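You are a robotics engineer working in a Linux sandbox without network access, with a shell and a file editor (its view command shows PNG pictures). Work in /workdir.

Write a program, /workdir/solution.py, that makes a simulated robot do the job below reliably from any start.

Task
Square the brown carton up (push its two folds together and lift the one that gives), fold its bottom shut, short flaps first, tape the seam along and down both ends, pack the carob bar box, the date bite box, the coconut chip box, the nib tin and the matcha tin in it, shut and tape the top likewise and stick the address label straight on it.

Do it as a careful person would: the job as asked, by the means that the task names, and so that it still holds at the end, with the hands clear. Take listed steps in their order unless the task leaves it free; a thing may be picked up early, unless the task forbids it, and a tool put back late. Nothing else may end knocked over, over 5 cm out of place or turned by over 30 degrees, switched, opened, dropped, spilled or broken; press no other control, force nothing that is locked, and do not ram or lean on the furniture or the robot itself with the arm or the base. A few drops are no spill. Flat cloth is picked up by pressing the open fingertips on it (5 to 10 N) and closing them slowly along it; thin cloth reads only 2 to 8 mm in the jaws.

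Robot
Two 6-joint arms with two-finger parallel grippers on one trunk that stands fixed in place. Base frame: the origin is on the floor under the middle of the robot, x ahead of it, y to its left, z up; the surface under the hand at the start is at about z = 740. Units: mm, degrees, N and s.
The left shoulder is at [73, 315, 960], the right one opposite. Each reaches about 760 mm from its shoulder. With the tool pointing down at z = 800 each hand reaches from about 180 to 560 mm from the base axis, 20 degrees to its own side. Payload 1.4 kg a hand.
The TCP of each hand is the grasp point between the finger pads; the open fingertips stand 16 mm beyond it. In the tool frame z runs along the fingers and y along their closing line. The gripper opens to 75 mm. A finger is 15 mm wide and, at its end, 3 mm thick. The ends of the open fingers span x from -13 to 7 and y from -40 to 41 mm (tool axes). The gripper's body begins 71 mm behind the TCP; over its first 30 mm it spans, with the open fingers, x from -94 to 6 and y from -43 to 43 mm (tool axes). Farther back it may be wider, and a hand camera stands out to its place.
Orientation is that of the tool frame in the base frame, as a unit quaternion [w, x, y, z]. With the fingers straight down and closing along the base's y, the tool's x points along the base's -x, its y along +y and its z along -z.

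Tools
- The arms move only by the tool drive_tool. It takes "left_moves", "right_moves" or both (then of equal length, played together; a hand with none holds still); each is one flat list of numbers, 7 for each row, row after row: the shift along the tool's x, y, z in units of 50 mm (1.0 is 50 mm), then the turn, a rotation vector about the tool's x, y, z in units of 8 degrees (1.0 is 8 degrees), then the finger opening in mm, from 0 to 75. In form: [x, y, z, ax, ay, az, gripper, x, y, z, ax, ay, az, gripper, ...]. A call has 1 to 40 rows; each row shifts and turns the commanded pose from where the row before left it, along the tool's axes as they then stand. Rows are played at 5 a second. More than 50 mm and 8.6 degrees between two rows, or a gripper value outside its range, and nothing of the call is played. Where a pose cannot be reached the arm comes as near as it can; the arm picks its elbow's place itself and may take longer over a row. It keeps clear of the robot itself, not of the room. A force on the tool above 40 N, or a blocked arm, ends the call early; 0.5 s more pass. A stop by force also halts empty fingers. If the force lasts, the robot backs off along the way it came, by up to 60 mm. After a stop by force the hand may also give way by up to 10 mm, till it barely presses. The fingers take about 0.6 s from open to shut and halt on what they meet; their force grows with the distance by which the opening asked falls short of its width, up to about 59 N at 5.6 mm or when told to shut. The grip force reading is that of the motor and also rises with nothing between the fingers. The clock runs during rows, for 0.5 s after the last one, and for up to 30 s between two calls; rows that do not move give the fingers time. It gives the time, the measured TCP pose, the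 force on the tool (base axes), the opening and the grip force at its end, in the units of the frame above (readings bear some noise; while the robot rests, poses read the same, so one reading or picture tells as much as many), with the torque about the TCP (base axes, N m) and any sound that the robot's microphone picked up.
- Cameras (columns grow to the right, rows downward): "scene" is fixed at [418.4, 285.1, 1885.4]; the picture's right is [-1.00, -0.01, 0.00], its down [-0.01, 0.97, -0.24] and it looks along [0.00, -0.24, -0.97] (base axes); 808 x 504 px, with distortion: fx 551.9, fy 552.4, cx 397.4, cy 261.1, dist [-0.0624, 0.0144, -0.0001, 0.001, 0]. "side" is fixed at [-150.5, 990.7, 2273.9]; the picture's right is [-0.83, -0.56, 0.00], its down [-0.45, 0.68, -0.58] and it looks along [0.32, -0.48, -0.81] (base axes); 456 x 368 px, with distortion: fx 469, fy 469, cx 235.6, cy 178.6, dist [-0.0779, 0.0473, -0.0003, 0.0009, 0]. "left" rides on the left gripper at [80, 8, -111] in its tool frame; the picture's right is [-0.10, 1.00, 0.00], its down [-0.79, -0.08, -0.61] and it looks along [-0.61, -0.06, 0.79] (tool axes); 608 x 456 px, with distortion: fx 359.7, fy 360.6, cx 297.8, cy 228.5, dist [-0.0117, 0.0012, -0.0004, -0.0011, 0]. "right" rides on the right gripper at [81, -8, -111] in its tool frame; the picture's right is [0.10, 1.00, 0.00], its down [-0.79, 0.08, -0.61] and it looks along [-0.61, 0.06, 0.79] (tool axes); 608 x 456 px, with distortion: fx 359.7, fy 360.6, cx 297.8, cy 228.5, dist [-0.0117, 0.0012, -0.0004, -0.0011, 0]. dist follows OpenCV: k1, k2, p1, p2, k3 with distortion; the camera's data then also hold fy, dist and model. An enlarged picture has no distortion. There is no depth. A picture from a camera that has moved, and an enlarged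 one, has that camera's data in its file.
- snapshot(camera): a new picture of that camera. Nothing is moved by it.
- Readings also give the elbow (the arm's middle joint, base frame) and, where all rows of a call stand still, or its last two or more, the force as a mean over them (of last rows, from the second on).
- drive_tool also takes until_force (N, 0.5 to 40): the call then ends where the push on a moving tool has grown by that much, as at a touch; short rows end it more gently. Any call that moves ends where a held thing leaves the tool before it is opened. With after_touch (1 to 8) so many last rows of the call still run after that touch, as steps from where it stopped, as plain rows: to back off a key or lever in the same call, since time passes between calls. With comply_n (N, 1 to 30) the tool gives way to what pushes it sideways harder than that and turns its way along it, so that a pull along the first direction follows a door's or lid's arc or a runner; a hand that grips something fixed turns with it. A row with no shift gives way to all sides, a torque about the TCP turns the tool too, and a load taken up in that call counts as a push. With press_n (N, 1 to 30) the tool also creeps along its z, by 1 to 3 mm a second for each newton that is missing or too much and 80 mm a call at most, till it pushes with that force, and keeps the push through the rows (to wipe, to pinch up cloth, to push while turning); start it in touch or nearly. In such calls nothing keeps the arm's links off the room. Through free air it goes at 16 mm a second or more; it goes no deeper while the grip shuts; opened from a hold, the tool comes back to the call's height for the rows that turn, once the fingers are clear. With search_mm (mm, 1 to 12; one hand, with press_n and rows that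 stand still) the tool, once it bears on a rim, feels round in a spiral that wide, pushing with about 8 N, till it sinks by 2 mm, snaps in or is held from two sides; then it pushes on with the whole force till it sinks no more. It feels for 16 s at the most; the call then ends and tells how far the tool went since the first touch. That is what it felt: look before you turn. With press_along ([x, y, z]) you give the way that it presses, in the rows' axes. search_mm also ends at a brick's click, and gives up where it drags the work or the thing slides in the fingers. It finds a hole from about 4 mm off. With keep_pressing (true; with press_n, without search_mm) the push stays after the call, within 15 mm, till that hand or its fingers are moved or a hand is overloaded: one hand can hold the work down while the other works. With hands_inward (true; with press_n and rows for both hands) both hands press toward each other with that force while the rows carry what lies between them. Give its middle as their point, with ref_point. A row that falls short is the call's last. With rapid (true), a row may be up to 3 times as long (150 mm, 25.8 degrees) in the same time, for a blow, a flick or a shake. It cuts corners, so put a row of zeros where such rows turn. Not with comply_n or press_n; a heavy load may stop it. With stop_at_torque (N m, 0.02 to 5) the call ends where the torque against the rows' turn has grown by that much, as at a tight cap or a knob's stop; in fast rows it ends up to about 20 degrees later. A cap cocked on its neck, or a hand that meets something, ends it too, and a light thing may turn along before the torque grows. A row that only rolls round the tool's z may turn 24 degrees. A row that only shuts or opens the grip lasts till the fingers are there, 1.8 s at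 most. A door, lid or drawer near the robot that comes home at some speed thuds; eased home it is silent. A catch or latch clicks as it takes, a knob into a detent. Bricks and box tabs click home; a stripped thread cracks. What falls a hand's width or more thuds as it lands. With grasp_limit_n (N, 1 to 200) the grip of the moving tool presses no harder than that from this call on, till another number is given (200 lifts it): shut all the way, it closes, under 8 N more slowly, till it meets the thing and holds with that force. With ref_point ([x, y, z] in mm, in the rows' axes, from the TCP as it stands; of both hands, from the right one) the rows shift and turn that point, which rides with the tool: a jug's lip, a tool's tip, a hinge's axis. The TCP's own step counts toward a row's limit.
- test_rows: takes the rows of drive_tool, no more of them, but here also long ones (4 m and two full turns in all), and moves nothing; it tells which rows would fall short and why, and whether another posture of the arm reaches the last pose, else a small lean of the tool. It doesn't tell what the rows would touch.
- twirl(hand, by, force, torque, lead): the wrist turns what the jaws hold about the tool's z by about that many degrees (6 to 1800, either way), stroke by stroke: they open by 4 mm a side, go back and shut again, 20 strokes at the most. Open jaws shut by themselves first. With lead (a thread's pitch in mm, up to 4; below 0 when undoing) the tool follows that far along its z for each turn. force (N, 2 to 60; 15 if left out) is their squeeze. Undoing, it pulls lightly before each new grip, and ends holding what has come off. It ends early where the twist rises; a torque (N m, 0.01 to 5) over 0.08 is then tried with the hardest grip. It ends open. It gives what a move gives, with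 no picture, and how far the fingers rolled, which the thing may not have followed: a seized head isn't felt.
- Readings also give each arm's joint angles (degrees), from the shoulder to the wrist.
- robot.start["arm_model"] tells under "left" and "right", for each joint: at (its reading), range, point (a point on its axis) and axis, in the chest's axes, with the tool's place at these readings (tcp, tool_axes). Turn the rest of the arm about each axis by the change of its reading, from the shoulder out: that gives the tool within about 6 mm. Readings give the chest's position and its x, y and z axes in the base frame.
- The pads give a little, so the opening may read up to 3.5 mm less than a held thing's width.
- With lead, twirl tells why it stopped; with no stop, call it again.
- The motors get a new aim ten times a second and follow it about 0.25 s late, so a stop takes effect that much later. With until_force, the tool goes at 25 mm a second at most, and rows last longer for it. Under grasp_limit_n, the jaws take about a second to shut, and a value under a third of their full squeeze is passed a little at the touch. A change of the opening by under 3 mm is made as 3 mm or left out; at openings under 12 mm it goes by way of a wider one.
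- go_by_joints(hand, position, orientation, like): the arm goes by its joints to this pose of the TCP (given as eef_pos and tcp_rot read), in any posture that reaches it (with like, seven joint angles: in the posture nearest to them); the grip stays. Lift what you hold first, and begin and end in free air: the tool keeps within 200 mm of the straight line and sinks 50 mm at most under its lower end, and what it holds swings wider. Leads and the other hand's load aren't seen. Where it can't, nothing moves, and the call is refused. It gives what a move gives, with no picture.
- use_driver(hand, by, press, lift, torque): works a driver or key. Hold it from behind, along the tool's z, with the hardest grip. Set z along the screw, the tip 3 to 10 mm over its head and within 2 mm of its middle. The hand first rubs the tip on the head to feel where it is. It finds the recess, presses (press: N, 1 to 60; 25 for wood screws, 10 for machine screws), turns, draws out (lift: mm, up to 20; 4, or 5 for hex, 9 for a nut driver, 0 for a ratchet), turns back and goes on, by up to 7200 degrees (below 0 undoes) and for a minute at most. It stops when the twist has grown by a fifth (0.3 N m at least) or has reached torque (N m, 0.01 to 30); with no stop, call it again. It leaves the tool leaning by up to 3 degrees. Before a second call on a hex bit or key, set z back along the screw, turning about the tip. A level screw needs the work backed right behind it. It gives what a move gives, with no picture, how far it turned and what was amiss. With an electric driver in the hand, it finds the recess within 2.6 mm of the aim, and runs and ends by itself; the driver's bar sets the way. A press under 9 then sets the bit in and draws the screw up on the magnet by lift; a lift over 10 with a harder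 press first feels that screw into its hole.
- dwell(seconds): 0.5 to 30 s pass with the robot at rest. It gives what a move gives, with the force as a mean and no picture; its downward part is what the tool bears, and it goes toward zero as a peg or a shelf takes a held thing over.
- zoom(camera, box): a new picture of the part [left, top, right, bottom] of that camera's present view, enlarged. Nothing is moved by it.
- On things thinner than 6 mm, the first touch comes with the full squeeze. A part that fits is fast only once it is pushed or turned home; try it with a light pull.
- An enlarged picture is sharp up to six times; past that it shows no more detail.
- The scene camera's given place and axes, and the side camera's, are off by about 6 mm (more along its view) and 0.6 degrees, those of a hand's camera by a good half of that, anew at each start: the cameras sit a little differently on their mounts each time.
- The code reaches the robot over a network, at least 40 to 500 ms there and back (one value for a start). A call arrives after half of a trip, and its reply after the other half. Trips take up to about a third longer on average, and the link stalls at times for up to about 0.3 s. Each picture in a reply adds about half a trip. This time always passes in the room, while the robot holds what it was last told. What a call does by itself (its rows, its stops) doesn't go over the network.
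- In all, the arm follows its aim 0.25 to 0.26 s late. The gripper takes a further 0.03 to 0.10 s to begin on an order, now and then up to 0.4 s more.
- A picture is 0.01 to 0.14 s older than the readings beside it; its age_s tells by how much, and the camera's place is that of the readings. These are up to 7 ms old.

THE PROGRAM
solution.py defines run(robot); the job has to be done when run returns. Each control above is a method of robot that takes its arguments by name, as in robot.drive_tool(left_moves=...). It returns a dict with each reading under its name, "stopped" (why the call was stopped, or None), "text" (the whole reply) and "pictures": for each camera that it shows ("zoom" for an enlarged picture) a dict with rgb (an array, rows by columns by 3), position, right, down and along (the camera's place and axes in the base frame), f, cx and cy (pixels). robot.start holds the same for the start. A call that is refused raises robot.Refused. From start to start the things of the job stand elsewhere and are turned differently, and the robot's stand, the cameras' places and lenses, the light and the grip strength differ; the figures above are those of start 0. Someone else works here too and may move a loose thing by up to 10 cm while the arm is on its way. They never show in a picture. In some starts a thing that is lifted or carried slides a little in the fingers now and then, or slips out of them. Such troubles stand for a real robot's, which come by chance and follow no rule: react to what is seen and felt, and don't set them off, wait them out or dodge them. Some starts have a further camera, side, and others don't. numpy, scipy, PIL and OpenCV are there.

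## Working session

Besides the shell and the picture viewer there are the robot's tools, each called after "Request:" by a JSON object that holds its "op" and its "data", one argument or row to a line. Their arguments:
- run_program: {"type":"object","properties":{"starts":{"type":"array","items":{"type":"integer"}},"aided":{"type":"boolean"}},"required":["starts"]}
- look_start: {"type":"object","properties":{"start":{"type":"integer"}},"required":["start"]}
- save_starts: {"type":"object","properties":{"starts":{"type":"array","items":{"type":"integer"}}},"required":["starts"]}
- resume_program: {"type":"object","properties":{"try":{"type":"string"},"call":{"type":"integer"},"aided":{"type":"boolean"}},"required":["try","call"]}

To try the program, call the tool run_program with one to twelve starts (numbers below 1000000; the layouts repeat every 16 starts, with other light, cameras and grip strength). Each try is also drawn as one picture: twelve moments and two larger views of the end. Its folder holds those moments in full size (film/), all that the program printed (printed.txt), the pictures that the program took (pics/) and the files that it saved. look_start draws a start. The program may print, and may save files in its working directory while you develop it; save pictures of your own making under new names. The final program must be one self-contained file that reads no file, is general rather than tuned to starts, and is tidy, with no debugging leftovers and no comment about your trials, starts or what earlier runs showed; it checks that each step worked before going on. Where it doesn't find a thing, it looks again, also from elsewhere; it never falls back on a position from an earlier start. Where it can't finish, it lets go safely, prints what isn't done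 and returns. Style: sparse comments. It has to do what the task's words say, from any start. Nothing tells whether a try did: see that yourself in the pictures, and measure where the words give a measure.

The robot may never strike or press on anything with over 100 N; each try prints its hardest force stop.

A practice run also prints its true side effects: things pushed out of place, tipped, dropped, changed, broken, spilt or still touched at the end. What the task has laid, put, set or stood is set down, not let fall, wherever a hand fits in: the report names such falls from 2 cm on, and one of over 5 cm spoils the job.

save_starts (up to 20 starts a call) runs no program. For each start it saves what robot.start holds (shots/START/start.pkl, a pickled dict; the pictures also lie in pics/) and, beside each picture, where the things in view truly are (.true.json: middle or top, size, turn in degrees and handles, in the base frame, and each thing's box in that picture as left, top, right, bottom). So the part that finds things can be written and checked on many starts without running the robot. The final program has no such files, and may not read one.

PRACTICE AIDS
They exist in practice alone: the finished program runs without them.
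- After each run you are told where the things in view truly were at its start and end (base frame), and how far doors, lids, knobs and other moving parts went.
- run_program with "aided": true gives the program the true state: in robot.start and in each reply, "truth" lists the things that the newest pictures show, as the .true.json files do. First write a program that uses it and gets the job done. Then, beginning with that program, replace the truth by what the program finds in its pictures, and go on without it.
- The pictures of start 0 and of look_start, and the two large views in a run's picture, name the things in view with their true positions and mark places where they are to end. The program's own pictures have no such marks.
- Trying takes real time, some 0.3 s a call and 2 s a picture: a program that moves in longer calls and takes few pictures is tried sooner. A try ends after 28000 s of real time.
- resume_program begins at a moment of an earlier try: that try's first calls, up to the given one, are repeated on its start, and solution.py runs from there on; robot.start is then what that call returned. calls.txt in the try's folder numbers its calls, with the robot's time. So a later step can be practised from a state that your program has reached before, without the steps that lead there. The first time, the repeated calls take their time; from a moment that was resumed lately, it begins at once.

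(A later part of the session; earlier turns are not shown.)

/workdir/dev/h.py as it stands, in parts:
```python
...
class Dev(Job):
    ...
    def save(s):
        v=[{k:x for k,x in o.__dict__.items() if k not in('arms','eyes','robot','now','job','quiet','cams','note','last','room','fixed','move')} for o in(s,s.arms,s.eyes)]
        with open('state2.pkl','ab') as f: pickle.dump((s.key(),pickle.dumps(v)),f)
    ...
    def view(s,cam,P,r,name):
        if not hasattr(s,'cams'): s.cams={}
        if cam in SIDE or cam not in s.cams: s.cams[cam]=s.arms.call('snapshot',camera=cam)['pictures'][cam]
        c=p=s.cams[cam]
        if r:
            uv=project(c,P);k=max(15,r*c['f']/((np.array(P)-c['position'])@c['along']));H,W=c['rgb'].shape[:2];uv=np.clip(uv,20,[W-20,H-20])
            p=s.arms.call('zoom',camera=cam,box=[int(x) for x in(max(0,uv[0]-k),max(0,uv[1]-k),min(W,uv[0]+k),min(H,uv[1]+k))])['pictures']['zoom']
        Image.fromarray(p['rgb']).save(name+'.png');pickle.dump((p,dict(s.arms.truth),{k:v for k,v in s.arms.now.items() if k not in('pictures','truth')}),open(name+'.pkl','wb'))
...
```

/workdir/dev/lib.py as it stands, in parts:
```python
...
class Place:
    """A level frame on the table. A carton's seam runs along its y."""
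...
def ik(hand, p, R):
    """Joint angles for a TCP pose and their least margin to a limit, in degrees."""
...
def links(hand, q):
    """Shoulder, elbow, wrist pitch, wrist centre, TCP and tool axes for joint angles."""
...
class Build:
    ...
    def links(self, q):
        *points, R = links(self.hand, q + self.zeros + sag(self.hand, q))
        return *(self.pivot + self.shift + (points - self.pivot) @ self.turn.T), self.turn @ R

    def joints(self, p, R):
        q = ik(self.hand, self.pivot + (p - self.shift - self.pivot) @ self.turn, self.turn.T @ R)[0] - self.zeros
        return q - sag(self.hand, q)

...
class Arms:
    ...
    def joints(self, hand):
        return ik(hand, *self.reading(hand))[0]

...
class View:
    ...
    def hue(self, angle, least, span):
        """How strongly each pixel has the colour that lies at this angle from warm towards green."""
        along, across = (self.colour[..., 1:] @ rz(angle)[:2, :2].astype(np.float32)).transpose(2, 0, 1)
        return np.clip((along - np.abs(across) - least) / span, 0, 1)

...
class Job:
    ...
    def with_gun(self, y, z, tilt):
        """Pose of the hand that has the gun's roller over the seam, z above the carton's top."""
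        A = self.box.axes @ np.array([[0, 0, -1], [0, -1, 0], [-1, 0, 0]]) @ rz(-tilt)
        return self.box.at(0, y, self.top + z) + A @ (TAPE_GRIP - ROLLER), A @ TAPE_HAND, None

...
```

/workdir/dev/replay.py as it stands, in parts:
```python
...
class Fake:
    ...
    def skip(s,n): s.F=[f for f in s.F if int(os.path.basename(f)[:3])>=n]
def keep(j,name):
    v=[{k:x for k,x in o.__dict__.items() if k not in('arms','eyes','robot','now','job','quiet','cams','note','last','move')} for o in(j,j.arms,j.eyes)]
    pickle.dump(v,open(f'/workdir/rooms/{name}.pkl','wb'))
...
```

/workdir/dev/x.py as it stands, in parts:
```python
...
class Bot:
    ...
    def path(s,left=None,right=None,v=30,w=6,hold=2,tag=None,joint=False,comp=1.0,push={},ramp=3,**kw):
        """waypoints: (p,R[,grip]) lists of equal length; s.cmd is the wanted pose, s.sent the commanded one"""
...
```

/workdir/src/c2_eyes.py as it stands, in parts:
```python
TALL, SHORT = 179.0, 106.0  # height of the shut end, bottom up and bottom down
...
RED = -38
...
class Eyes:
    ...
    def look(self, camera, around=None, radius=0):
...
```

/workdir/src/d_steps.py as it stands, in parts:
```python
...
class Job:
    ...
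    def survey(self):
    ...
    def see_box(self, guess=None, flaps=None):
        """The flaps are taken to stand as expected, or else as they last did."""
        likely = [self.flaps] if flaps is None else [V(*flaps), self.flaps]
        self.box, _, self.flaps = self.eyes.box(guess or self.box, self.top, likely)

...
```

```bash
cd /workdir; grep -n "tape_at\|fold_at" src/*.py | head -20; grep -n "^def margin" -A14 src/a_geometry.py; grep -n "^LIMITS\|^RANGE" -A3 src/*.py; grep -n "def regain" -A16 src/b_arms.py; grep -n "def meets_robot" -A22 src/b_arms.py; grep -n "def command" -A22 src/b_arms.py; grep -n "def survey" -A32 src/d_steps.py
cd dev; cat > rp2.py <<'E'
from replay import *
run=sys.argv[1];os.makedirs('/tmp/'+run,exist_ok=True);os.chdir('/tmp/'+run)
r=Fake(run);j=Dev(r);j.quiet=("saw","##");j.survey();print(r.F[0],j.box,j.gun,j.tape_at,j.fold_at)
print(j.arms.build['right'].numbers)
for n in sys.argv[2:]:
    r.skip(int(n));j.see_box(j.tape_at,[47,47,86,86]);print(n,j.box,j.flaps)
keep(j,run)
E
(timeout 170 python rp2.py 182_start177 233 270 338 > /tmp/177.txt 2>&1 &) ; timeout 170 python rp2.py 182_start170 251 289 368 > /tmp/170.txt 2>&1; sleep 3; cat /tmp/177.txt /tmp/170.txt
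```

```text
src/d_steps.py:144:        self.fold_at = self.room.nearest(places[0], walls)
src/d_steps.py:145:        self.tape_at = self.room.nearest(places[1], np.vstack([walls, rim((-25, 25), (-195, 0))]))
src/d_steps.py:150:        self.note("places", self.wall, self.fold_at, self.tape_at, self.arms.rest["left"][0], self.arms.rest["right"][0])
src/d_steps.py:442:        goal = self.fold_at.moved(x=5, y=-5, yaw=-2)
src/d_steps.py:566:        self.tow(self.tape_at, *FLAP_END, 50, 42)
src/d_steps.py:599:                place, action, outcome = self.fold_at, self.fold_short, [0, 0, 55, 55]
src/d_steps.py:601:                place, action, outcome = self.fold_at, self.crease_far, [30, near, 82, 86]
src/d_steps.py:603:                place, action, outcome = self.tape_at, self.fold_long, [47, 47, 86, 86]
src/d_steps.py:835:            self.place(self.tape_at, 25, 8)
src/d_steps.py:962:                self.place(self.fold_at, 22, 7)
175:def margin(hand, waypoints):
176-    return min(ik(hand, *w[:2])[1] for w in waypoints)
76:    def regain(self, hands):
77-        """Makes the commanded poses known again after a stop; hands that are too close together back off first."""
78-        for backed in (False, True):
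79-            try:
80-                for h in hands:
81-                    self.by_joints(h, *self.pose(h))
82-                return
83-            except Trouble:
84-                if backed:
85-                    raise
86-                self.call("drive_tool", **{h + "_moves": [0, 0, -0.4, 0, 0, 0, self.grip[h]] * 5 for h in hands})
87-
88-    def interpolate(self, paths, speed, spin, by_joints):
89-        poses, at, grip = [], dict(self.aim), dict(self.grip)
90-        for i in range(max(map(len, paths.values()))):
91-            goal, n = {}, 1
92-            for h, path in paths.items():
111:    def meets_robot(self, hand, path):
112-        """Asks the robot whether it would be in its own way, with the fingers set as the path has them."""
113-        if self.grip[hand] != path[-1][2]:
114-            self.fingers(hand, path[-1][2])
115-        rows, (p0, R0) = [], self.sent[hand]
116-        for step in self.interpolate({hand: path}, 60, 15, True):
117-            p, R = links(hand, self.build[hand].joints(*step[hand][:2]))[4:]
118-            rows += np.r_[(p - p0) @ R0 / 50, rotvec(R0.T @ R) / 8, step[hand][2]].tolist()
119-            p0, R0 = p, R
120-        return "would meet" in self.call("test_rows", **{hand + "_moves": rows})["text"]
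121-
122-    def command(self, hand, q, sense, wrench):
123-        """The pose to ask for so that the arm stands at q and pushes with the wrench."""
124-        reach = np.linalg.norm((links(hand, q)[3] - shoulder(hand))[:2])
125-        friction = V(0.27, 0.95 + 0.003 * (reach - 330), 0.87, 0.72, 0.6, 0.55)
126-        give = deg(jacobian(hand, q).T @ wrench / STIFFNESS) if wrench.any() else 0
127-        return links(hand, np.clip(q + give + friction * sense + self.offset[hand], LOW + 3, HIGH - 3))[4:]
128-
129-    def move(self, left=None, right=None, speed=30, spin=6, hold=2, push=None, ramp=3, by_joints=False, again=True, **options):
130-        """Speed and spin are per row; push gives each hand a force or wrench, reached over ramp rows and kept."""
131-        paths = {h: path for h, path in (("left", left), ("right", right)) if path}
132-        push = push or {}
133-        paths.update({h: [STAY] for h in push if h not in paths})
122:    def command(self, hand, q, sense, wrench):
123-        """The pose to ask for so that the arm stands at q and pushes with the wrench."""
124-        reach = np.linalg.norm((links(hand, q)[3] - shoulder(hand))[:2])
125-        friction = V(0.27, 0.95 + 0.003 * (reach - 330), 0.87, 0.72, 0.6, 0.55)
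126-        give = deg(jacobian(hand, q).T @ wrench / STIFFNESS) if wrench.any() else 0
127-        return links(hand, np.clip(q + give + friction * sense + self.offset[hand], LOW + 3, HIGH - 3))[4:]
128-
129-    def move(self, left=None, right=None, speed=30, spin=6, hold=2, push=None, ramp=3, by_joints=False, again=True, **options):
130-        """Speed and spin are per row; push gives each hand a force or wrench, reached over ramp rows and kept."""
131-        paths = {h: path for h, path in (("left", left), ("right", right)) if path}
132-        push = push or {}
133-        paths.update({h: [STAY] for h in push if h not in paths})
134-        poses = self.interpolate(paths, speed, spin, by_joints)
135-        poses += poses[-1:] * hold
136-        for h in paths:
137-            if margin(h, [poses[-1][h]]) < -25:
138-                raise Trouble(f"the {h} hand cannot reach there")
139-        before, sent, rows = dict(self.wrench), dict(self.sent), []
140-        self.wrench.update({h: np.r_[w, np.zeros(6)][:6] for h, w in push.items()})
141-        joints, wanted = {h: self.build[h].joints(*self.aim[h]) for h in paths}, {h: self.wrench[h] for h in paths}
142-        for i, step in enumerate(poses):
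143-            goal, n, k = {}, 1, min(1, (i + 1) / min(ramp, len(poses)))
144-            for h in paths:
131:    def survey(self):
132-        self.look_round()
133-        right_side, places = self.tray.moved(y=-670), (FOLD_AT, TAPE_AT)
134-        if self.tray.near(TAPE_AT, 130, 360):
135-            self.clear_the_middle()
136-            self.draw_out()
137-            places = ASIDE
138-        self.take_stock(right_side, places)
139-
140-    def take_stock(self, right_side, places):
141-        eyes = self.eyes
142-        self.calibrate()
143-        walls = rim((-80, 80), (-114, 114))
144-        self.fold_at = self.room.nearest(places[0], walls)
145-        self.tape_at = self.room.nearest(places[1], np.vstack([walls, rim((-25, 25), (-195, 0))]))
146-        self.gun = self.gun_home = eyes.gun(eyes.gun(right_side.moved(x=-20), 330))
147-        right_side = Place(*self.gun.origin[:2], right_side.yaw)
148-        self.wall = self.room.right_edge(right_side)
149-        self.label = eyes.label(eyes.label(right_side.moved(x=180), 330))
150-        self.note("places", self.wall, self.fold_at, self.tape_at, self.arms.rest["left"][0], self.arms.rest["right"][0])
151-
152-    def clear_the_middle(self):
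153-        """Pushes the goods' board from where the hands have to work to the table's near left corner."""
154-        self.calibrate()
155-        home = self.tray_home = self.see_goods(self.tray)
156-        x, y = (max(by for by in range(0, 145, 3) if not by or self.room.inside(home.at(*by * way)) > spare)
157-                for way, spare in ((V(-1, 0, 0), 38), (V(0, 1, 0), 48)))
158-        self.note("corner", x, y)
159-        self.tray = self.move_board(TRAY, home, home.moved(-x, y, 32), self.see_goods)
160-
161-    def draw_out(self):
162-        """Draws the flat carton out from under the robot's platform."""
163-        for _ in range(7):
/workdir/dev/h.py:73: RuntimeWarning: Mean of empty slice.
  U,S,Vt=np.linalg.svd((B-B.mean(0)).T@(A-A.mean(0)));R=U@Vt;c=B.mean(0)-R@A.mean(0);yaw=heading(R[:,1])-90
numpy/_core/_methods.py:144: RuntimeWarning: invalid value encountered in scalar divide
  ret = ret.dtype.type(ret / rcount)
#40 build left 10 0,0,1,2,1,4,13,-16,0,0,-2,0,-2,-2,3,0,0,0
#40 build left 10 0,0,1,2,1,4,13,-16,0,0,-2,0,-2,-2,3,0,0,0
#64 build right 9 0,-1,1,-2,-3,-1,-4,-16,0,0,-1,0,-1,0,2,0,0,0
#64 build right 10 0,0,1,-2,-3,0,-4,-18,-1,0,-2,0,-2,0,1,1,0,0
#71 places 385,-581,-1 388,-8,13 442,-20,60 264,418,1020 163,-423,1020
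/workdir/runs/182_start177/pics/106_zoom.png 407,31,-21 390,-349,14 442,-20,60 388,-8,13
[ -0.3  -0.4   0.9  -1.9  -3.2  -0.3  -4.  -17.9  -1.3   0.   -1.6  -0.1  -2.2  -0.    1.5   0.5   0.2   0.2]
233 442,-19,61 [29.   1.1 70.8 96.6]
270 444,-20,61 [52.7 46.3 80.8 93.1]
338 448,1,52 [53.5 55.8 83.5 95.7]
/workdir/dev/h.py:73: RuntimeWarning: Mean of empty slice.
  U,S,Vt=np.linalg.svd((B-B.mean(0)).T@(A-A.mean(0)));R=U@Vt;c=B.mean(0)-R@A.mean(0);yaw=heading(R[:,1])-90
numpy/_core/_methods.py:144: RuntimeWarning: invalid value encountered in scalar divide
  ret = ret.dtype.type(ret / rcount)
#40 build left 9 -1,-1,1,2,0,1,1,-13,-2,0,0,0,-3,1,3,0,1,0
#40 build left 9 -1,-1,1,2,0,1,1,-13,-2,0,0,0,-3,1,3,0,1,0
#63 build right 7 0,0,1,0,0,-2,0,-6,-1,0,-1,0,-2,2,-3,1,0,0
#63 build right 8 0,0,1,0,0,-2,0,-6,-1,0,-1,0,-2,2,-3,1,0,0
#70 places 369,-622,4 388,-8,13 415,-20,60 211,480,1020 163,-423,1020
/workdir/runs/182_start170/pics/103_zoom.png 335,-35,2 353,-391,10 415,-20,60 388,-8,13
[ 0.1 -0.1  0.6 -0.2 -0.2 -2.2  0.3 -5.8 -0.6  0.2 -0.8  0.1 -2.2  2.2 -3.1  0.7 -0.2 -0.2]
251 407,-10,62 [28.5 -0.2 66.6 93.9]
289 408,-11,62 [53.4 44.9 82.2 94.4]
368 404,-22,64 [48.3 52.3 85.5 93. ]
```

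```bash
cd /workdir; python - <<'E'
from PIL import Image, ImageDraw
import glob
F=[f'runs/182_start170/pics/{n}.png' for n in '378_right 393_right 470_zoom 482_zoom 469_zoom'.split()]+sorted(glob.glob('runs/182_start170/film/*.png'))[9:10]
W=Image.new('RGB',(3*660,2*480))
for i,f in enumerate(F):
    im=Image.open(f).convert('RGB');im.thumbnail((660,480));W.paste(im,(i%3*660,i//3*480))
W.save('/tmp/m.png')
E
grep -n "^ROLLER\|^TAPE_GRIP\|^TAPE_HAND\|^HUB\|^ROLL\b\|^GUN_Z\|^RED\|^HOLD\|^TAPE_AT\|^FOLD_AT\|^LOW\|^HIGH" -A1 src/*.py; awk '$1+0>=400' runs/182_start170/calls.txt | tr '\n' ';' | cut -c1-1800; grep -n "def hue" -A10 src/c1_view.py; grep -n "def attempt" -A28 src/d_steps.py;  grep -n "def unclamp" -A75 src/d_steps.py
```

```text
src/a_geometry.py:17:LOW = np.array([-148, -88, 17, -88, 2, -118.0])
src/a_geometry.py:18:HIGH = np.array([173, 118, 175, 88, 178, 118.0])
src/a_geometry.py-19-STIFFNESS = np.array([78, 80, 80, 28, 11, 10.0])  # N m per radian
--
src/c2_eyes.py:7:RED = -38
src/c2_eyes.py-8-PLATFORM = block((-86, 163), (-440, 440), (808, 858))  # the arms stand on it
--
src/c2_eyes.py:10:HUB = Pattern(GUN.solids[:1], border=5, doubt=0.01)
src/c2_eyes.py-11-GUN_BOARD = Pattern([block((-165, 165), (-85, 85), [BOARD])], border=10)
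--
src/d_steps.py:3:FOLD_AT = Place(388, -8, 13)  # both hands reach the short flaps here
src/d_steps.py:4:TAPE_AT = Place(445, -20, 60)  # here the gun passes the holding arm
src/d_steps.py-5-ASIDE = Place(325, -100, 13), Place(428, -90, 53)  # the same, where the goods had to make way
src/d_steps.py:6:ROLLER, ROLL = V(141.5, -50.5, 0), V(37, 8.5, 0)  # in the gun's frame
src/d_steps.py:7:GUN_Z, GUN_OPENING = 37, 50
src/d_steps.py-8-TURN_GRIP, TAPE_GRIP = V(-52, -17.5, 0), V(-38, -17.5, 0)
src/d_steps.py:9:TAPE_HAND = ry(-10) @ DOWN @ rz(180)
src/d_steps.py-10-# Ways to push the folds together: the lifting finger's lean and height, and the force
--
src/d_steps.py:21:HOLD = 21  # N with which the left hand keeps the carton down
src/d_steps.py-22-
400 892.3 s go_by_joints;401 892.4 s zoom;402 895.6 s zoom;403 920.7 s drive_tool;404 921.6 s go_by_joints;405 922.9 s drive_tool;406 923.8 s go_by_joints;407 925.7 s drive_tool;408 926.6 s go_by_joints;409 928.1 s drive_tool;410 929.0 s go_by_joints;411 930.1 s drive_tool;412 931.8 s drive_tool;413 933.3 s drive_tool;414 935.4 s drive_tool;415 943.2 s drive_tool;416 944.1 s go_by_joints;417 945.0 s go_by_joints;418 945.2 s zoom;419 958.2 s zoom;420 994.3 s drive_tool;421 996.6 s drive_tool;422 997.6 s drive_tool;423 999.3 s drive_tool;424 1000.9 s drive_tool;425 1003.4 s drive_tool;426 1009.3 s drive_tool;427 1010.1 s go_by_joints;428 1011.0 s go_by_joints;429 1011.2 s zoom;430 1025.3 s zoom;431 1056.2 s drive_tool;432 1057.1 s go_by_joints;433 1058.0 s go_by_joints;434 1058.1 s zoom;435 1071.4 s drive_tool;436 1072.2 s go_by_joints;437 1073.1 s go_by_joints;438 1073.2 s zoom;439 1086.7 s drive_tool;440 1087.5 s go_by_joints;441 1088.4 s go_by_joints;442 1088.6 s zoom;443 1091.4 s test_rows;444 1091.7 s test_rows;445 1094.8 s drive_tool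;446 1096.5 s drive_tool;447 1097.5 s drive_tool;448 1097.7 s snapshot;449 1102.4 s drive_tool;450 1104.2 s drive_tool;451 1106.1 s drive_tool;452 1108.2 s drive_tool;453 1109.2 s drive_tool;454 1110.3 s drive_tool;455 1112.4 s drive_tool;456 1114.0 s drive_tool;457 1115.5 s drive_tool;458 1118.2 s drive_tool;459 1119.1 s go_by_joints;460 1119.2 s zoom;461 1122.1 s zoom;
65:    def hue(self, angle, least, span):
66-        """How strongly each pixel has the colour that lies at this angle from warm towards green."""
67-        along, across = (self.colour[..., 1:] @ rz(angle)[:2, :2].astype(np.float32)).transpose(2, 0, 1)
68-        return np.clip((along - np.abs(across) - least) / span, 0, 1)
69-
70-    def plan(self, image, centre, half, step):
71-        """The image as it lies on the level plane through centre; rows run along y, columns along x."""
72-        ticks = np.arange(-(half // step), half // step + 1) * step
73-        pixels = self.project(centre + np.stack([*np.meshgrid(ticks, ticks), np.zeros((len(ticks),) * 2)], -1))
74-        blur = max(1, round(step * self.scale(centre)))
75-        return self.sample(cv2.blur(image, (blur | 1, blur | 1)), pixels), self.sample(self.open, pixels) * self.inside(pixels)
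188:    def attempt(self, action, *arguments):
189-        """Tells whether the action ran to its end; if it did not, the hands are taken away."""
190-        try:
191-            action(*arguments)
192-            return True
193-        except Trouble as trouble:
194-            self.note("FAILED", action.__name__, str(trouble)[:90])
195-            self.withdraw()
196-            return False
197-
198-    def see_box(self, guess=None, flaps=None):
199-        """The flaps are taken to stand as expected, or else as they last did."""
200-        likely = [self.flaps] if flaps is None else [V(*flaps), self.flaps]
201-        self.box, _, self.flaps = self.eyes.box(guess or self.box, self.top, likely)
202-
203-    def slide(self, start, end, spots, force):
204-        """Slides the flat carton's middle from start to end under fingertips that stand off it by spots."""
205-        arms = self.arms
206-
207-        def tips(k, up):
208-            middle, turn = start.towards(end, k).at(0, 0, 9 + up), rz((k - 0.5) * (end.yaw - start.yaw))
209-            return {h: poking(h, middle + turn @ spot) for h, spot in spots.items()}
210-
211-        arms.move(**both(tips(0, 110)), by_joints=True, hold=0)
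212-        arms.move(**both(tips(0, 25)), hold=0)
213-        arms.move(**both(tips(0, 3)), speed=6, hold=0)
214-        arms.move(push={h: -force * UP for h in spots})
215-        way = {h: tips(1, 0)[h][0] - tips(0, 0)[h][0] for h in spots}
216-        push = {h: 2.8 * w / max(np.linalg.norm(w), 10) - 0.9 * force * UP for h, w in way.items()}
857:    def unclamp(self, place, y, z):
858-        arms = self.arms
859-        arms.move(**both(self.clamped(place, y, z, 3)), push=FREE, ramp=4, hold=3)
860-        arms.untrim()
861-        arms.move(**both(self.clamped(place, y, z + 5, 28), self.clamped(place, y, z + 130, 50)), speed=15, hold=0)
862-        arms.park()
863-
864-    def swing_round(self):
865-        """Lifts the carton off centre, so that it swings round, and sets it down on its taped end."""
866-        arms, box = self.arms, self.box
867-        self.clamp(45, 88, 13)
868-        for y, z in ((55, 120), (80, 160), (110, 185), (130, 204), (125, 186), (90, 180), (45, 162), (10, 133), (-12, 98)):
869-            arms.move(**both(self.clamped(box, y, z)), speed=8, hold=1)
870-            for h in SIDE:
871-                arms.trim(h, [box.axes[:, 0]], 0.4)
872-        self.unclamp(box, -12, 98)
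873-
874-    def turn_over(self):
875-        for _ in range(3):
876-            done, self.top = self.attempt(self.swing_round), SHORT
877-            with suppress(Trouble):
878-                if done:
879-                    return self.see_box(self.box.moved(y=28), [0] * 4)
880-            self.top = TALL
881-            self.box, taped = self.eyes.shut(self.box, TALL)
882-            if not taped:
883-                break
884-        raise Trouble("the carton would not turn over")
885-
886-    def above(self, name, z, opening=None):
887-        """The hand's waypoint over a good. It leans away from the robot's stand and, high up, stays within reach."""
888-        good = self.goods[name]
889-        lean = np.clip((280 - good.origin[0]) / 4.5, 0, 15) * np.cos(rad(good.yaw))
890-        p, R, _ = good.tip(lean * max(z - 45, 0) / 60, 0, z, along_seam(STOW[name][3], lean) if z < 200 else along_seam(14))
891-        return drawn_in("left", p, R, opening) if z > 100 else (p, R, opening)
892-
893-    def pick(self, name, widths):
894-        arms, width = self.arms, GOODS[name][0][0]
895-        arms.go("left", self.above(name, 130, min(75, width + 20)), by_joints=True, hold=0)
896-        for _ in range(4):
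897-            arms.go("left", self.above(name, 70), speed=15)
898-            arms.settle("left")
899-            before = self.goods[name]
900-            good = self.eyes.below("left", lambda view, guess, r: see_good(view, name, guess, r), before, 0.3)
901-            self.goods[name] = good
902-            if good.near(before, 7, 6):
903-                break
904-        arms.go("left", self.above(name, 21), speed=9)
905-        arms.settle("left")
906-        self.shut_on("left", name, *widths, 11)
907-        arms.untrim("left")
908-        arms.go("left", self.above(name, 70), speed=8, hold=0)
909-        arms.go("left", self.above(name, 215), speed=20, hold=0)
910-
911-    def stow(self, name):
912-        arms, box = self.arms, self.box
913-        x, y, z, _, pitch = STOW[name]
914-        lean = -13 * np.sign(x)
915-
916-        def inside(k, up, opening=None):
917-            return box.tip(k * x, y + (1 - k) * (-26 - y) * 0.5, up, along_seam(pitch, k * lean), opening)
918-
919-        arms.go("left", box.tip(0, -26, 215, along_seam(14)), by_joints=True, speed=20, spin=4)
920-        arms.settle("left")
921-        arms.go("left", inside(0.4, 135), inside(0.8, 105), speed=10, spin=4, hold=0)
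922-        arms.go("left", inside(1, z + 48), speed=8, spin=4)
923-        arms.settle("left")
924-        arms.go("left", inside(1, z + 12), speed=6)
925-        self.note("stow", box.local(arms.tip("left")), arms.width("left"))
926-        if arms.width("left") < 26 or box.local(arms.tip("left"))[2] > z + 36:
927-            raise Trouble(f"the {name} did not go in")
928-        arms.fingers("left", arms.width("left") + 11)
929-        arms.untrim("left")
930-        arms.go("left", inside(1, z + 55), inside(0.7, 115), inside(0.3, 150), box.tip(0, -26, 205, along_seam(14)),
931-                speed=12, hold=0)
932-
```

View /tmp/m.png

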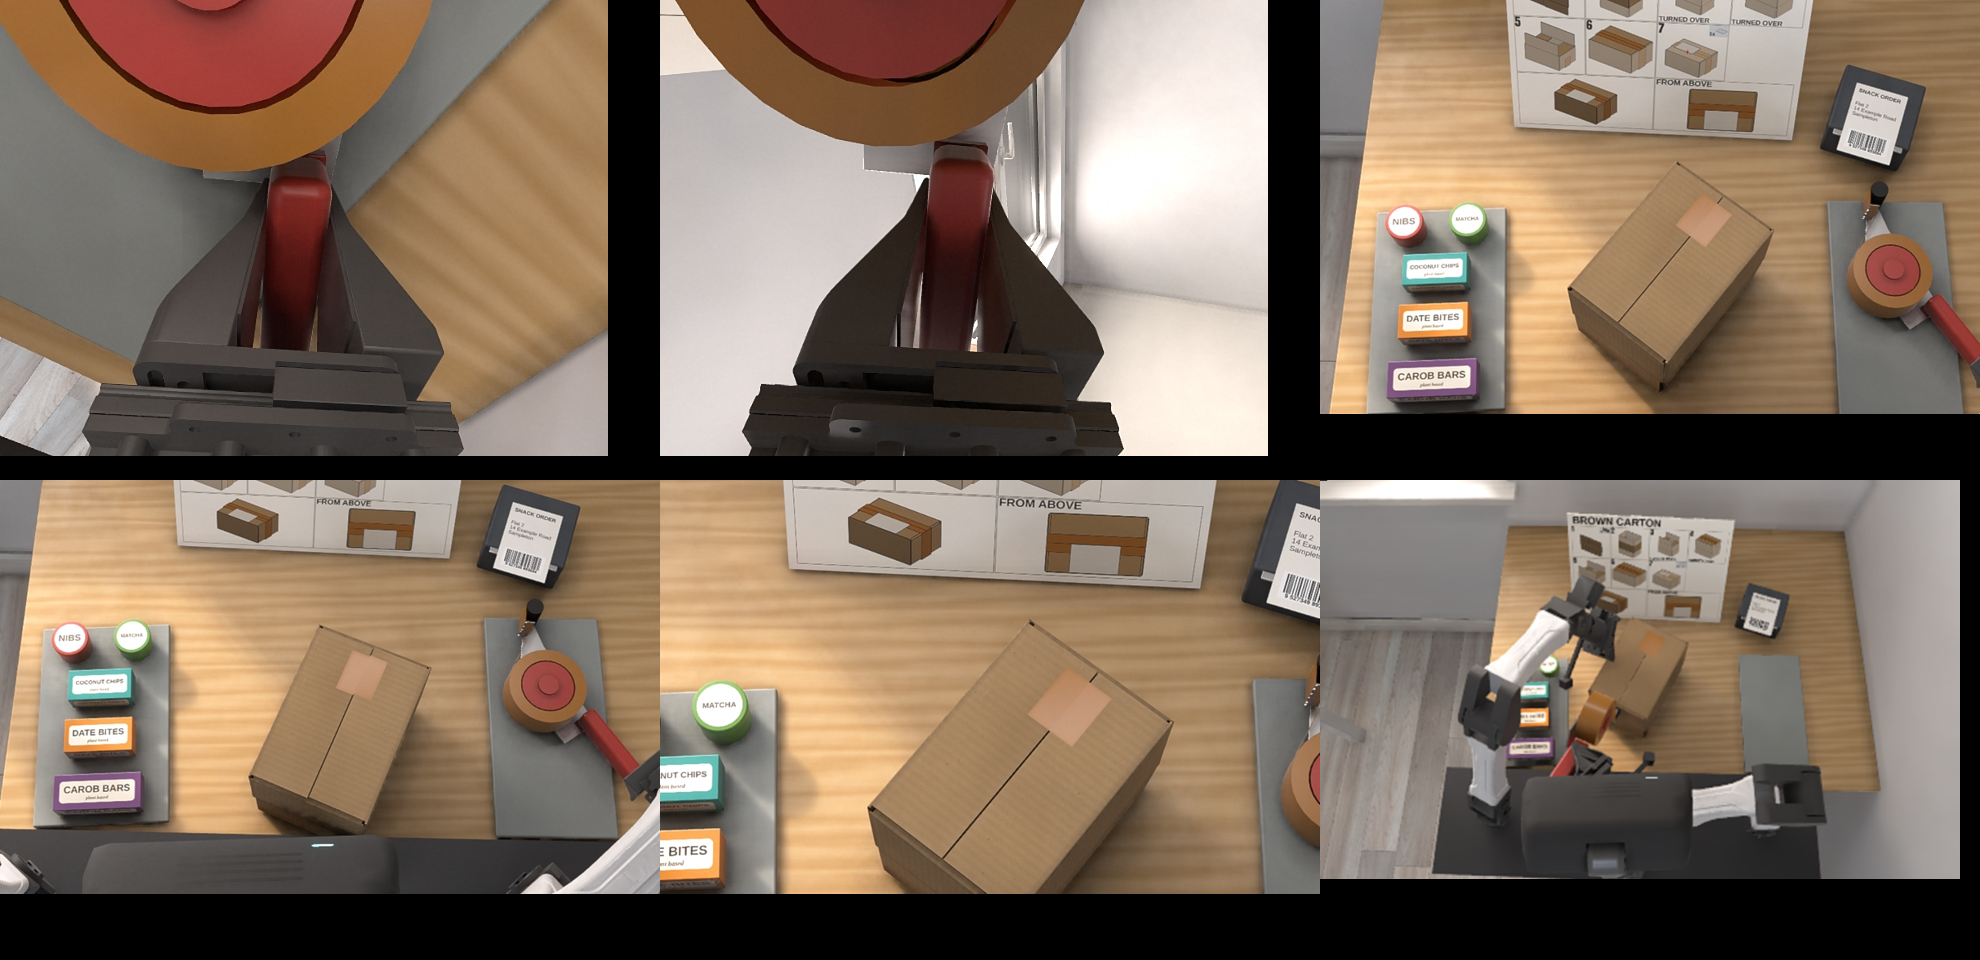

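```bash
cd /workdir/dev; grep -n "def look" -A16 ../src/c2_eyes.py | head -40; cat > hb.py <<'E'
from replay import *
from multiprocessing import Pool
def hub_row(view):
    red = cv2.morphologyEx((view.hue(RED, 0.3, 0.35) > 0.3).astype(np.uint8), cv2.MORPH_OPEN, np.ones((9, 9)))
    stats = cv2.connectedComponentsWithStats(red)[2][1:]
    return max(((s[2], s[1] + s[3]) for s in stats),default=(0,0))
def one(run):
    F=sorted(glob.glob(f'/workdir/runs/{run}/pics/*_right.png'),key=lambda f:int(os.path.basename(f).split('_')[0]));N={int(os.path.basename(f).split('_')[0]):f for f in F};out=[]
    for n in N:
        if n>150 and any(n-k in N for k in (2,3,4)):
            m=[k for k in range(n+12,n+19) if k in N]
            if m and not any(k in N for k in range(n+1,n+12)) and not any(k in N for k in range(n-9,n-4)):
                o=[]
                for k in (n,m[0]):
                    r=Fake(run);j=Dev(r);r.F=[N[k]];o.append(tuple(map(int,hub_row(j.eyes.look('right')))))
                out.append((n,*o,o[1][1]-o[0][1]))
    return run,out
runs=[os.path.basename(p) for p in sorted(glob.glob('/workdir/runs/18[12]_*')+glob.glob('/workdir/runs/178_*'))]
with Pool(6) as p:
    for r in p.map(one,runs):print(*r)
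r=Fake('182_start170');j=Dev(r)
for f in sorted(glob.glob('/workdir/runs/177_start145/pics/*right.png'))[-4:]:
    r.F=[f];print(f,hub_row(j.eyes.look('right')))
j=Dev(r,kept='182_start177')
for pl in (Place(444,-20,61),Place(448,1,52),Place(444,-20,55),Place(444,0,60),Place(428,-90,53)):
    j.box=pl;j.top=TALL
    for pt in ((75,7,-50),(100,7,-57),(130,-67,-57)):
        p,R,_=j.with_gun(*pt);print(pl,pt,p.round(),j.arms.build['right'].joints(p,R).round(),np.round(links('right',ik('right',p,R)[0])[1:4]).tolist())
E
timeout 100 python hb.py 2>&1 | tail -60
```

```text
394:    def look(self, camera, around=None, radius=0):
395-        arms, box = self.arms, None
396-        if around is not None:
397-            whole = self.fixed[camera]
398-            centre, half = whole.project(around - self.shift[camera]), radius * whole.scale(around)
399-            half = np.minimum(half * whole.size / whole.size[1], whole.size / 2)
400-            centre = np.clip(centre, half, whole.size - half)
401-            box = [int(v) for v in (*(centre - half), *(centre + half))]
402-        reply = arms.call("zoom", camera=camera, box=box) if box else arms.call("snapshot", camera=camera)
403-        view = View(reply["pictures"]["zoom" if box else camera])
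404-        if camera in SIDE:
405-            view.position, view.axes = arms.build[camera].camera(arms.joints(camera), *view.given)
406-        else:
407-            view.position = view.position + self.shift[camera]
408-            view.hide(PLATFORM)
409-        for h in SIDE:
410-            view.cover(arms.build[h].links(arms.joints(h)), arms.width(h), own=h == camera)
multiprocessing.pool.RemoteTraceback: 
"""
Traceback (most recent call last):
  File "/workdir/dev/hb.py", line 15, in one
    r=Fake(run);j=Dev(r);r.F=[N[k]];o.append(tuple(map(int,hub_row(j.eyes.look('right')))))
  File "/workdir/dev/replay.py", line 16, in __init__
    for h in SIDE:s.by(h,P[h])
                         ~^^^
KeyError: 'left'
"""

The above exception was the direct cause of the following exception:

Traceback (most recent call last):
  File "/workdir/dev/hb.py", line 20, in <module>
    for r in p.map(one,runs):print(*r)
             ~~~~~^^^^^^^^^^
KeyError: 'left'
```

```bash
cd /workdir/dev; sed -i "s/+glob.glob('\/workdir\/runs\/178_\*')//" hb.py; timeout 100 python hb.py 2>&1 | tail -60
```

```text
181_start156 [(286, (330, 128), (304, 102), -26), (649, (325, 125), (329, 126), 1)]
181_start157 [(266, (304, 125), (312, 126), 1), (637, (306, 122), (310, 123), 1)]
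181_start158 [(505, (298, 122), (300, 123), 1), (848, (301, 123), (303, 123), 0)]
181_start159 [(362, (303, 117), (308, 120), 3), (664, (307, 122), (313, 124), 2)]
181_start160 [(264, (324, 119), (301, 105), -14), (321, (321, 119), (326, 120), 1), (627, (324, 118), (328, 122), 4)]
181_start161 [(302, (310, 129), (315, 131), 2), (611, (312, 130), (317, 133), 3)]
181_start162 [(266, (292, 128), (297, 131), 3), (573, (293, 129), (299, 132), 3)]
181_start163 [(295, (310, 117), (312, 118), 1), (600, (308, 119), (311, 121), 2)]
181_start164 [(272, (309, 136), (315, 139), 3), (317, (308, 134), (315, 137), 3), (617, (312, 133), (319, 136), 3)]
181_start165 []
181_start166 [(328, (291, 95), (295, 96), 1), (384, (293, 96), (296, 97), 1), (440, (299, 101), (300, 102), 1), (742, (297, 98), (299, 99), 1)]
181_start167 [(279, (330, 145), (332, 147), 2), (583, (320, 139), (324, 141), 2)]
182_start165 [(296, (295, 107), (296, 107), 0), (603, (300, 112), (301, 112), 0)]
182_start168 [(266, (302, 113), (304, 113), 0), (573, (305, 115), (306, 115), 0)]
182_start169 [(261, (292, 99), (301, 99), 0), (578, (290, 94), (296, 95), 1), (622, (285, 91), (289, 91), 0), (665, (284, 91), (292, 90), -1)]
182_start170 [(322, (293, 116), (301, 117), 1), (378, (293, 112), (262, 85), -27)]
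182_start171 [(589, (325, 122), (293, 92), -30), (914, (320, 122), (325, 122), 0)]
182_start172 [(285, (300, 110), (301, 111), 1), (603, (300, 111), (301, 113), 2)]
182_start173 [(263, (281, 99), (286, 99), 0), (572, (281, 100), (285, 101), 1)]
182_start174 [(614, (289, 115), (294, 116), 1), (928, (288, 112), (293, 113), 1)]
182_start175 [(350, (303, 120), (316, 123), 3), (656, (310, 121), (324, 123), 2)]
182_start176 [(267, (325, 127), (326, 128), 1), (573, (320, 123), (322, 124), 1)]
182_start177 [(303, (306, 115), (313, 116), 1), (348, (307, 115), (311, 116), 1), (440, (302, 110), (307, 111), 1), (536, (302, 110), (305, 111), 1)]
182_start178 [(268, (308, 134), (310, 135), 1), (575, (304, 135), (306, 138), 3)]
/workdir/runs/177_start145/pics/324_right.png (np.int32(208), np.int32(87))
444,-20,61 (75, 7, -50) [ 277.   73. 1067.] [ 71.  -6. 132. -29. 110. -47.] [[51.0, -326.0, 1220.0], [128.0, -106.0, 1122.0], [153.0, -37.0, 1113.0]]
444,-20,61 (100, 7, -57) [ 241.   93. 1051.] [ 79.  -1. 133. -35. 119. -53.] [[60.0, -303.0, 1223.0], [99.0, -87.0, 1099.0], [112.0, -14.0, 1091.0]]
444,-20,61 (130, -67, -57) [214. 107. 977.] [ 85.  13. 138. -54. 125. -52.] [[66.0, -233.0, 1220.0], [79.0, -73.0, 1025.0], [86.0, 0.0, 1017.0]]
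448,1,52 (75, 7, -50) [ 297.  119. 1067.] [ 73.   8. 117. -27. 122. -45.] [[71.0, -262.0, 1223.0], [137.0, -41.0, 1123.0], [158.0, 30.0, 1113.0]]
448,1,52 (100, 7, -57) [ 265.  144. 1051.] [ 80.  14. 116. -32. 129. -51.] [[71.0, -233.0, 1220.0], [109.0, -14.0, 1099.0], [121.0, 58.0, 1091.0]]
448,1,52 (130, -67, -57) [241. 163. 977.] [ 84.  26. 118. -46. 133. -50.] [[72.0, -176.0, 1202.0], [90.0, 4.0, 1026.0], [97.0, 77.0, 1017.0]]
444,-20,55 (75, 7, -50) [ 287.   90. 1067.] [ 72.   1. 126. -28. 118. -46.] [[61.0, -297.0, 1223.0], [130.0, -76.0, 1122.0], [152.0, -6.0, 1113.0]]
444,-20,55 (100, 7, -57) [ 253.  113. 1051.] [ 80.   6. 125. -34. 126. -52.] [[65.0, -269.0, 1224.0], [102.0, -52.0, 1099.0], [114.0, 20.0, 1091.0]]
444,-20,55 (130, -67, -57) [229. 131. 977.] [ 85.  19. 129. -50. 131. -51.] [[68.0, -204.0, 1213.0], [83.0, -36.0, 1026.0], [90.0, 37.0, 1017.0]]
444,0,60 (75, 7, -50) [ 278.   96. 1067.] [ 72.  -0. 127. -29. 112. -46.] [[59.0, -302.0, 1223.0], [130.0, -82.0, 1122.0], [152.0, -12.0, 1113.0]]
444,0,60 (100, 7, -57) [ 243.  116. 1051.] [ 80.   5. 127. -35. 121. -52.] [[64.0, -277.0, 1224.0], [100.0, -61.0, 1099.0], [112.0, 11.0, 1091.0]]
444,0,60 (130, -67, -57) [217. 131. 977.] [ 85.  18. 132. -52. 126. -52.] [[67.0, -212.0, 1215.0], [80.0, -47.0, 1025.0], [86.0, 26.0, 1017.0]]
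428,-90,53 (75, 7, -50) [ 275.   25. 1067.] [ 72. -13. 138. -26. 119. -45.] [[40.0, -360.0, 1210.0], [114.0, -136.0, 1122.0], [137.0, -66.0, 1113.0]]
428,-90,53 (100, 7, -57) [ 242.   50. 1051.] [ 81.  -7. 138. -33. 129. -51.] [[55.0, -330.0, 1219.0], [89.0, -111.0, 1099.0], [100.0, -38.0, 1091.0]]
428,-90,53 (130, -67, -57) [218.  68. 977.] [ 86.   9. 143. -53. 134. -50.] [[63.0, -252.0, 1222.0], [72.0, -94.0, 1026.0], [76.0, -20.0, 1017.0]]
```

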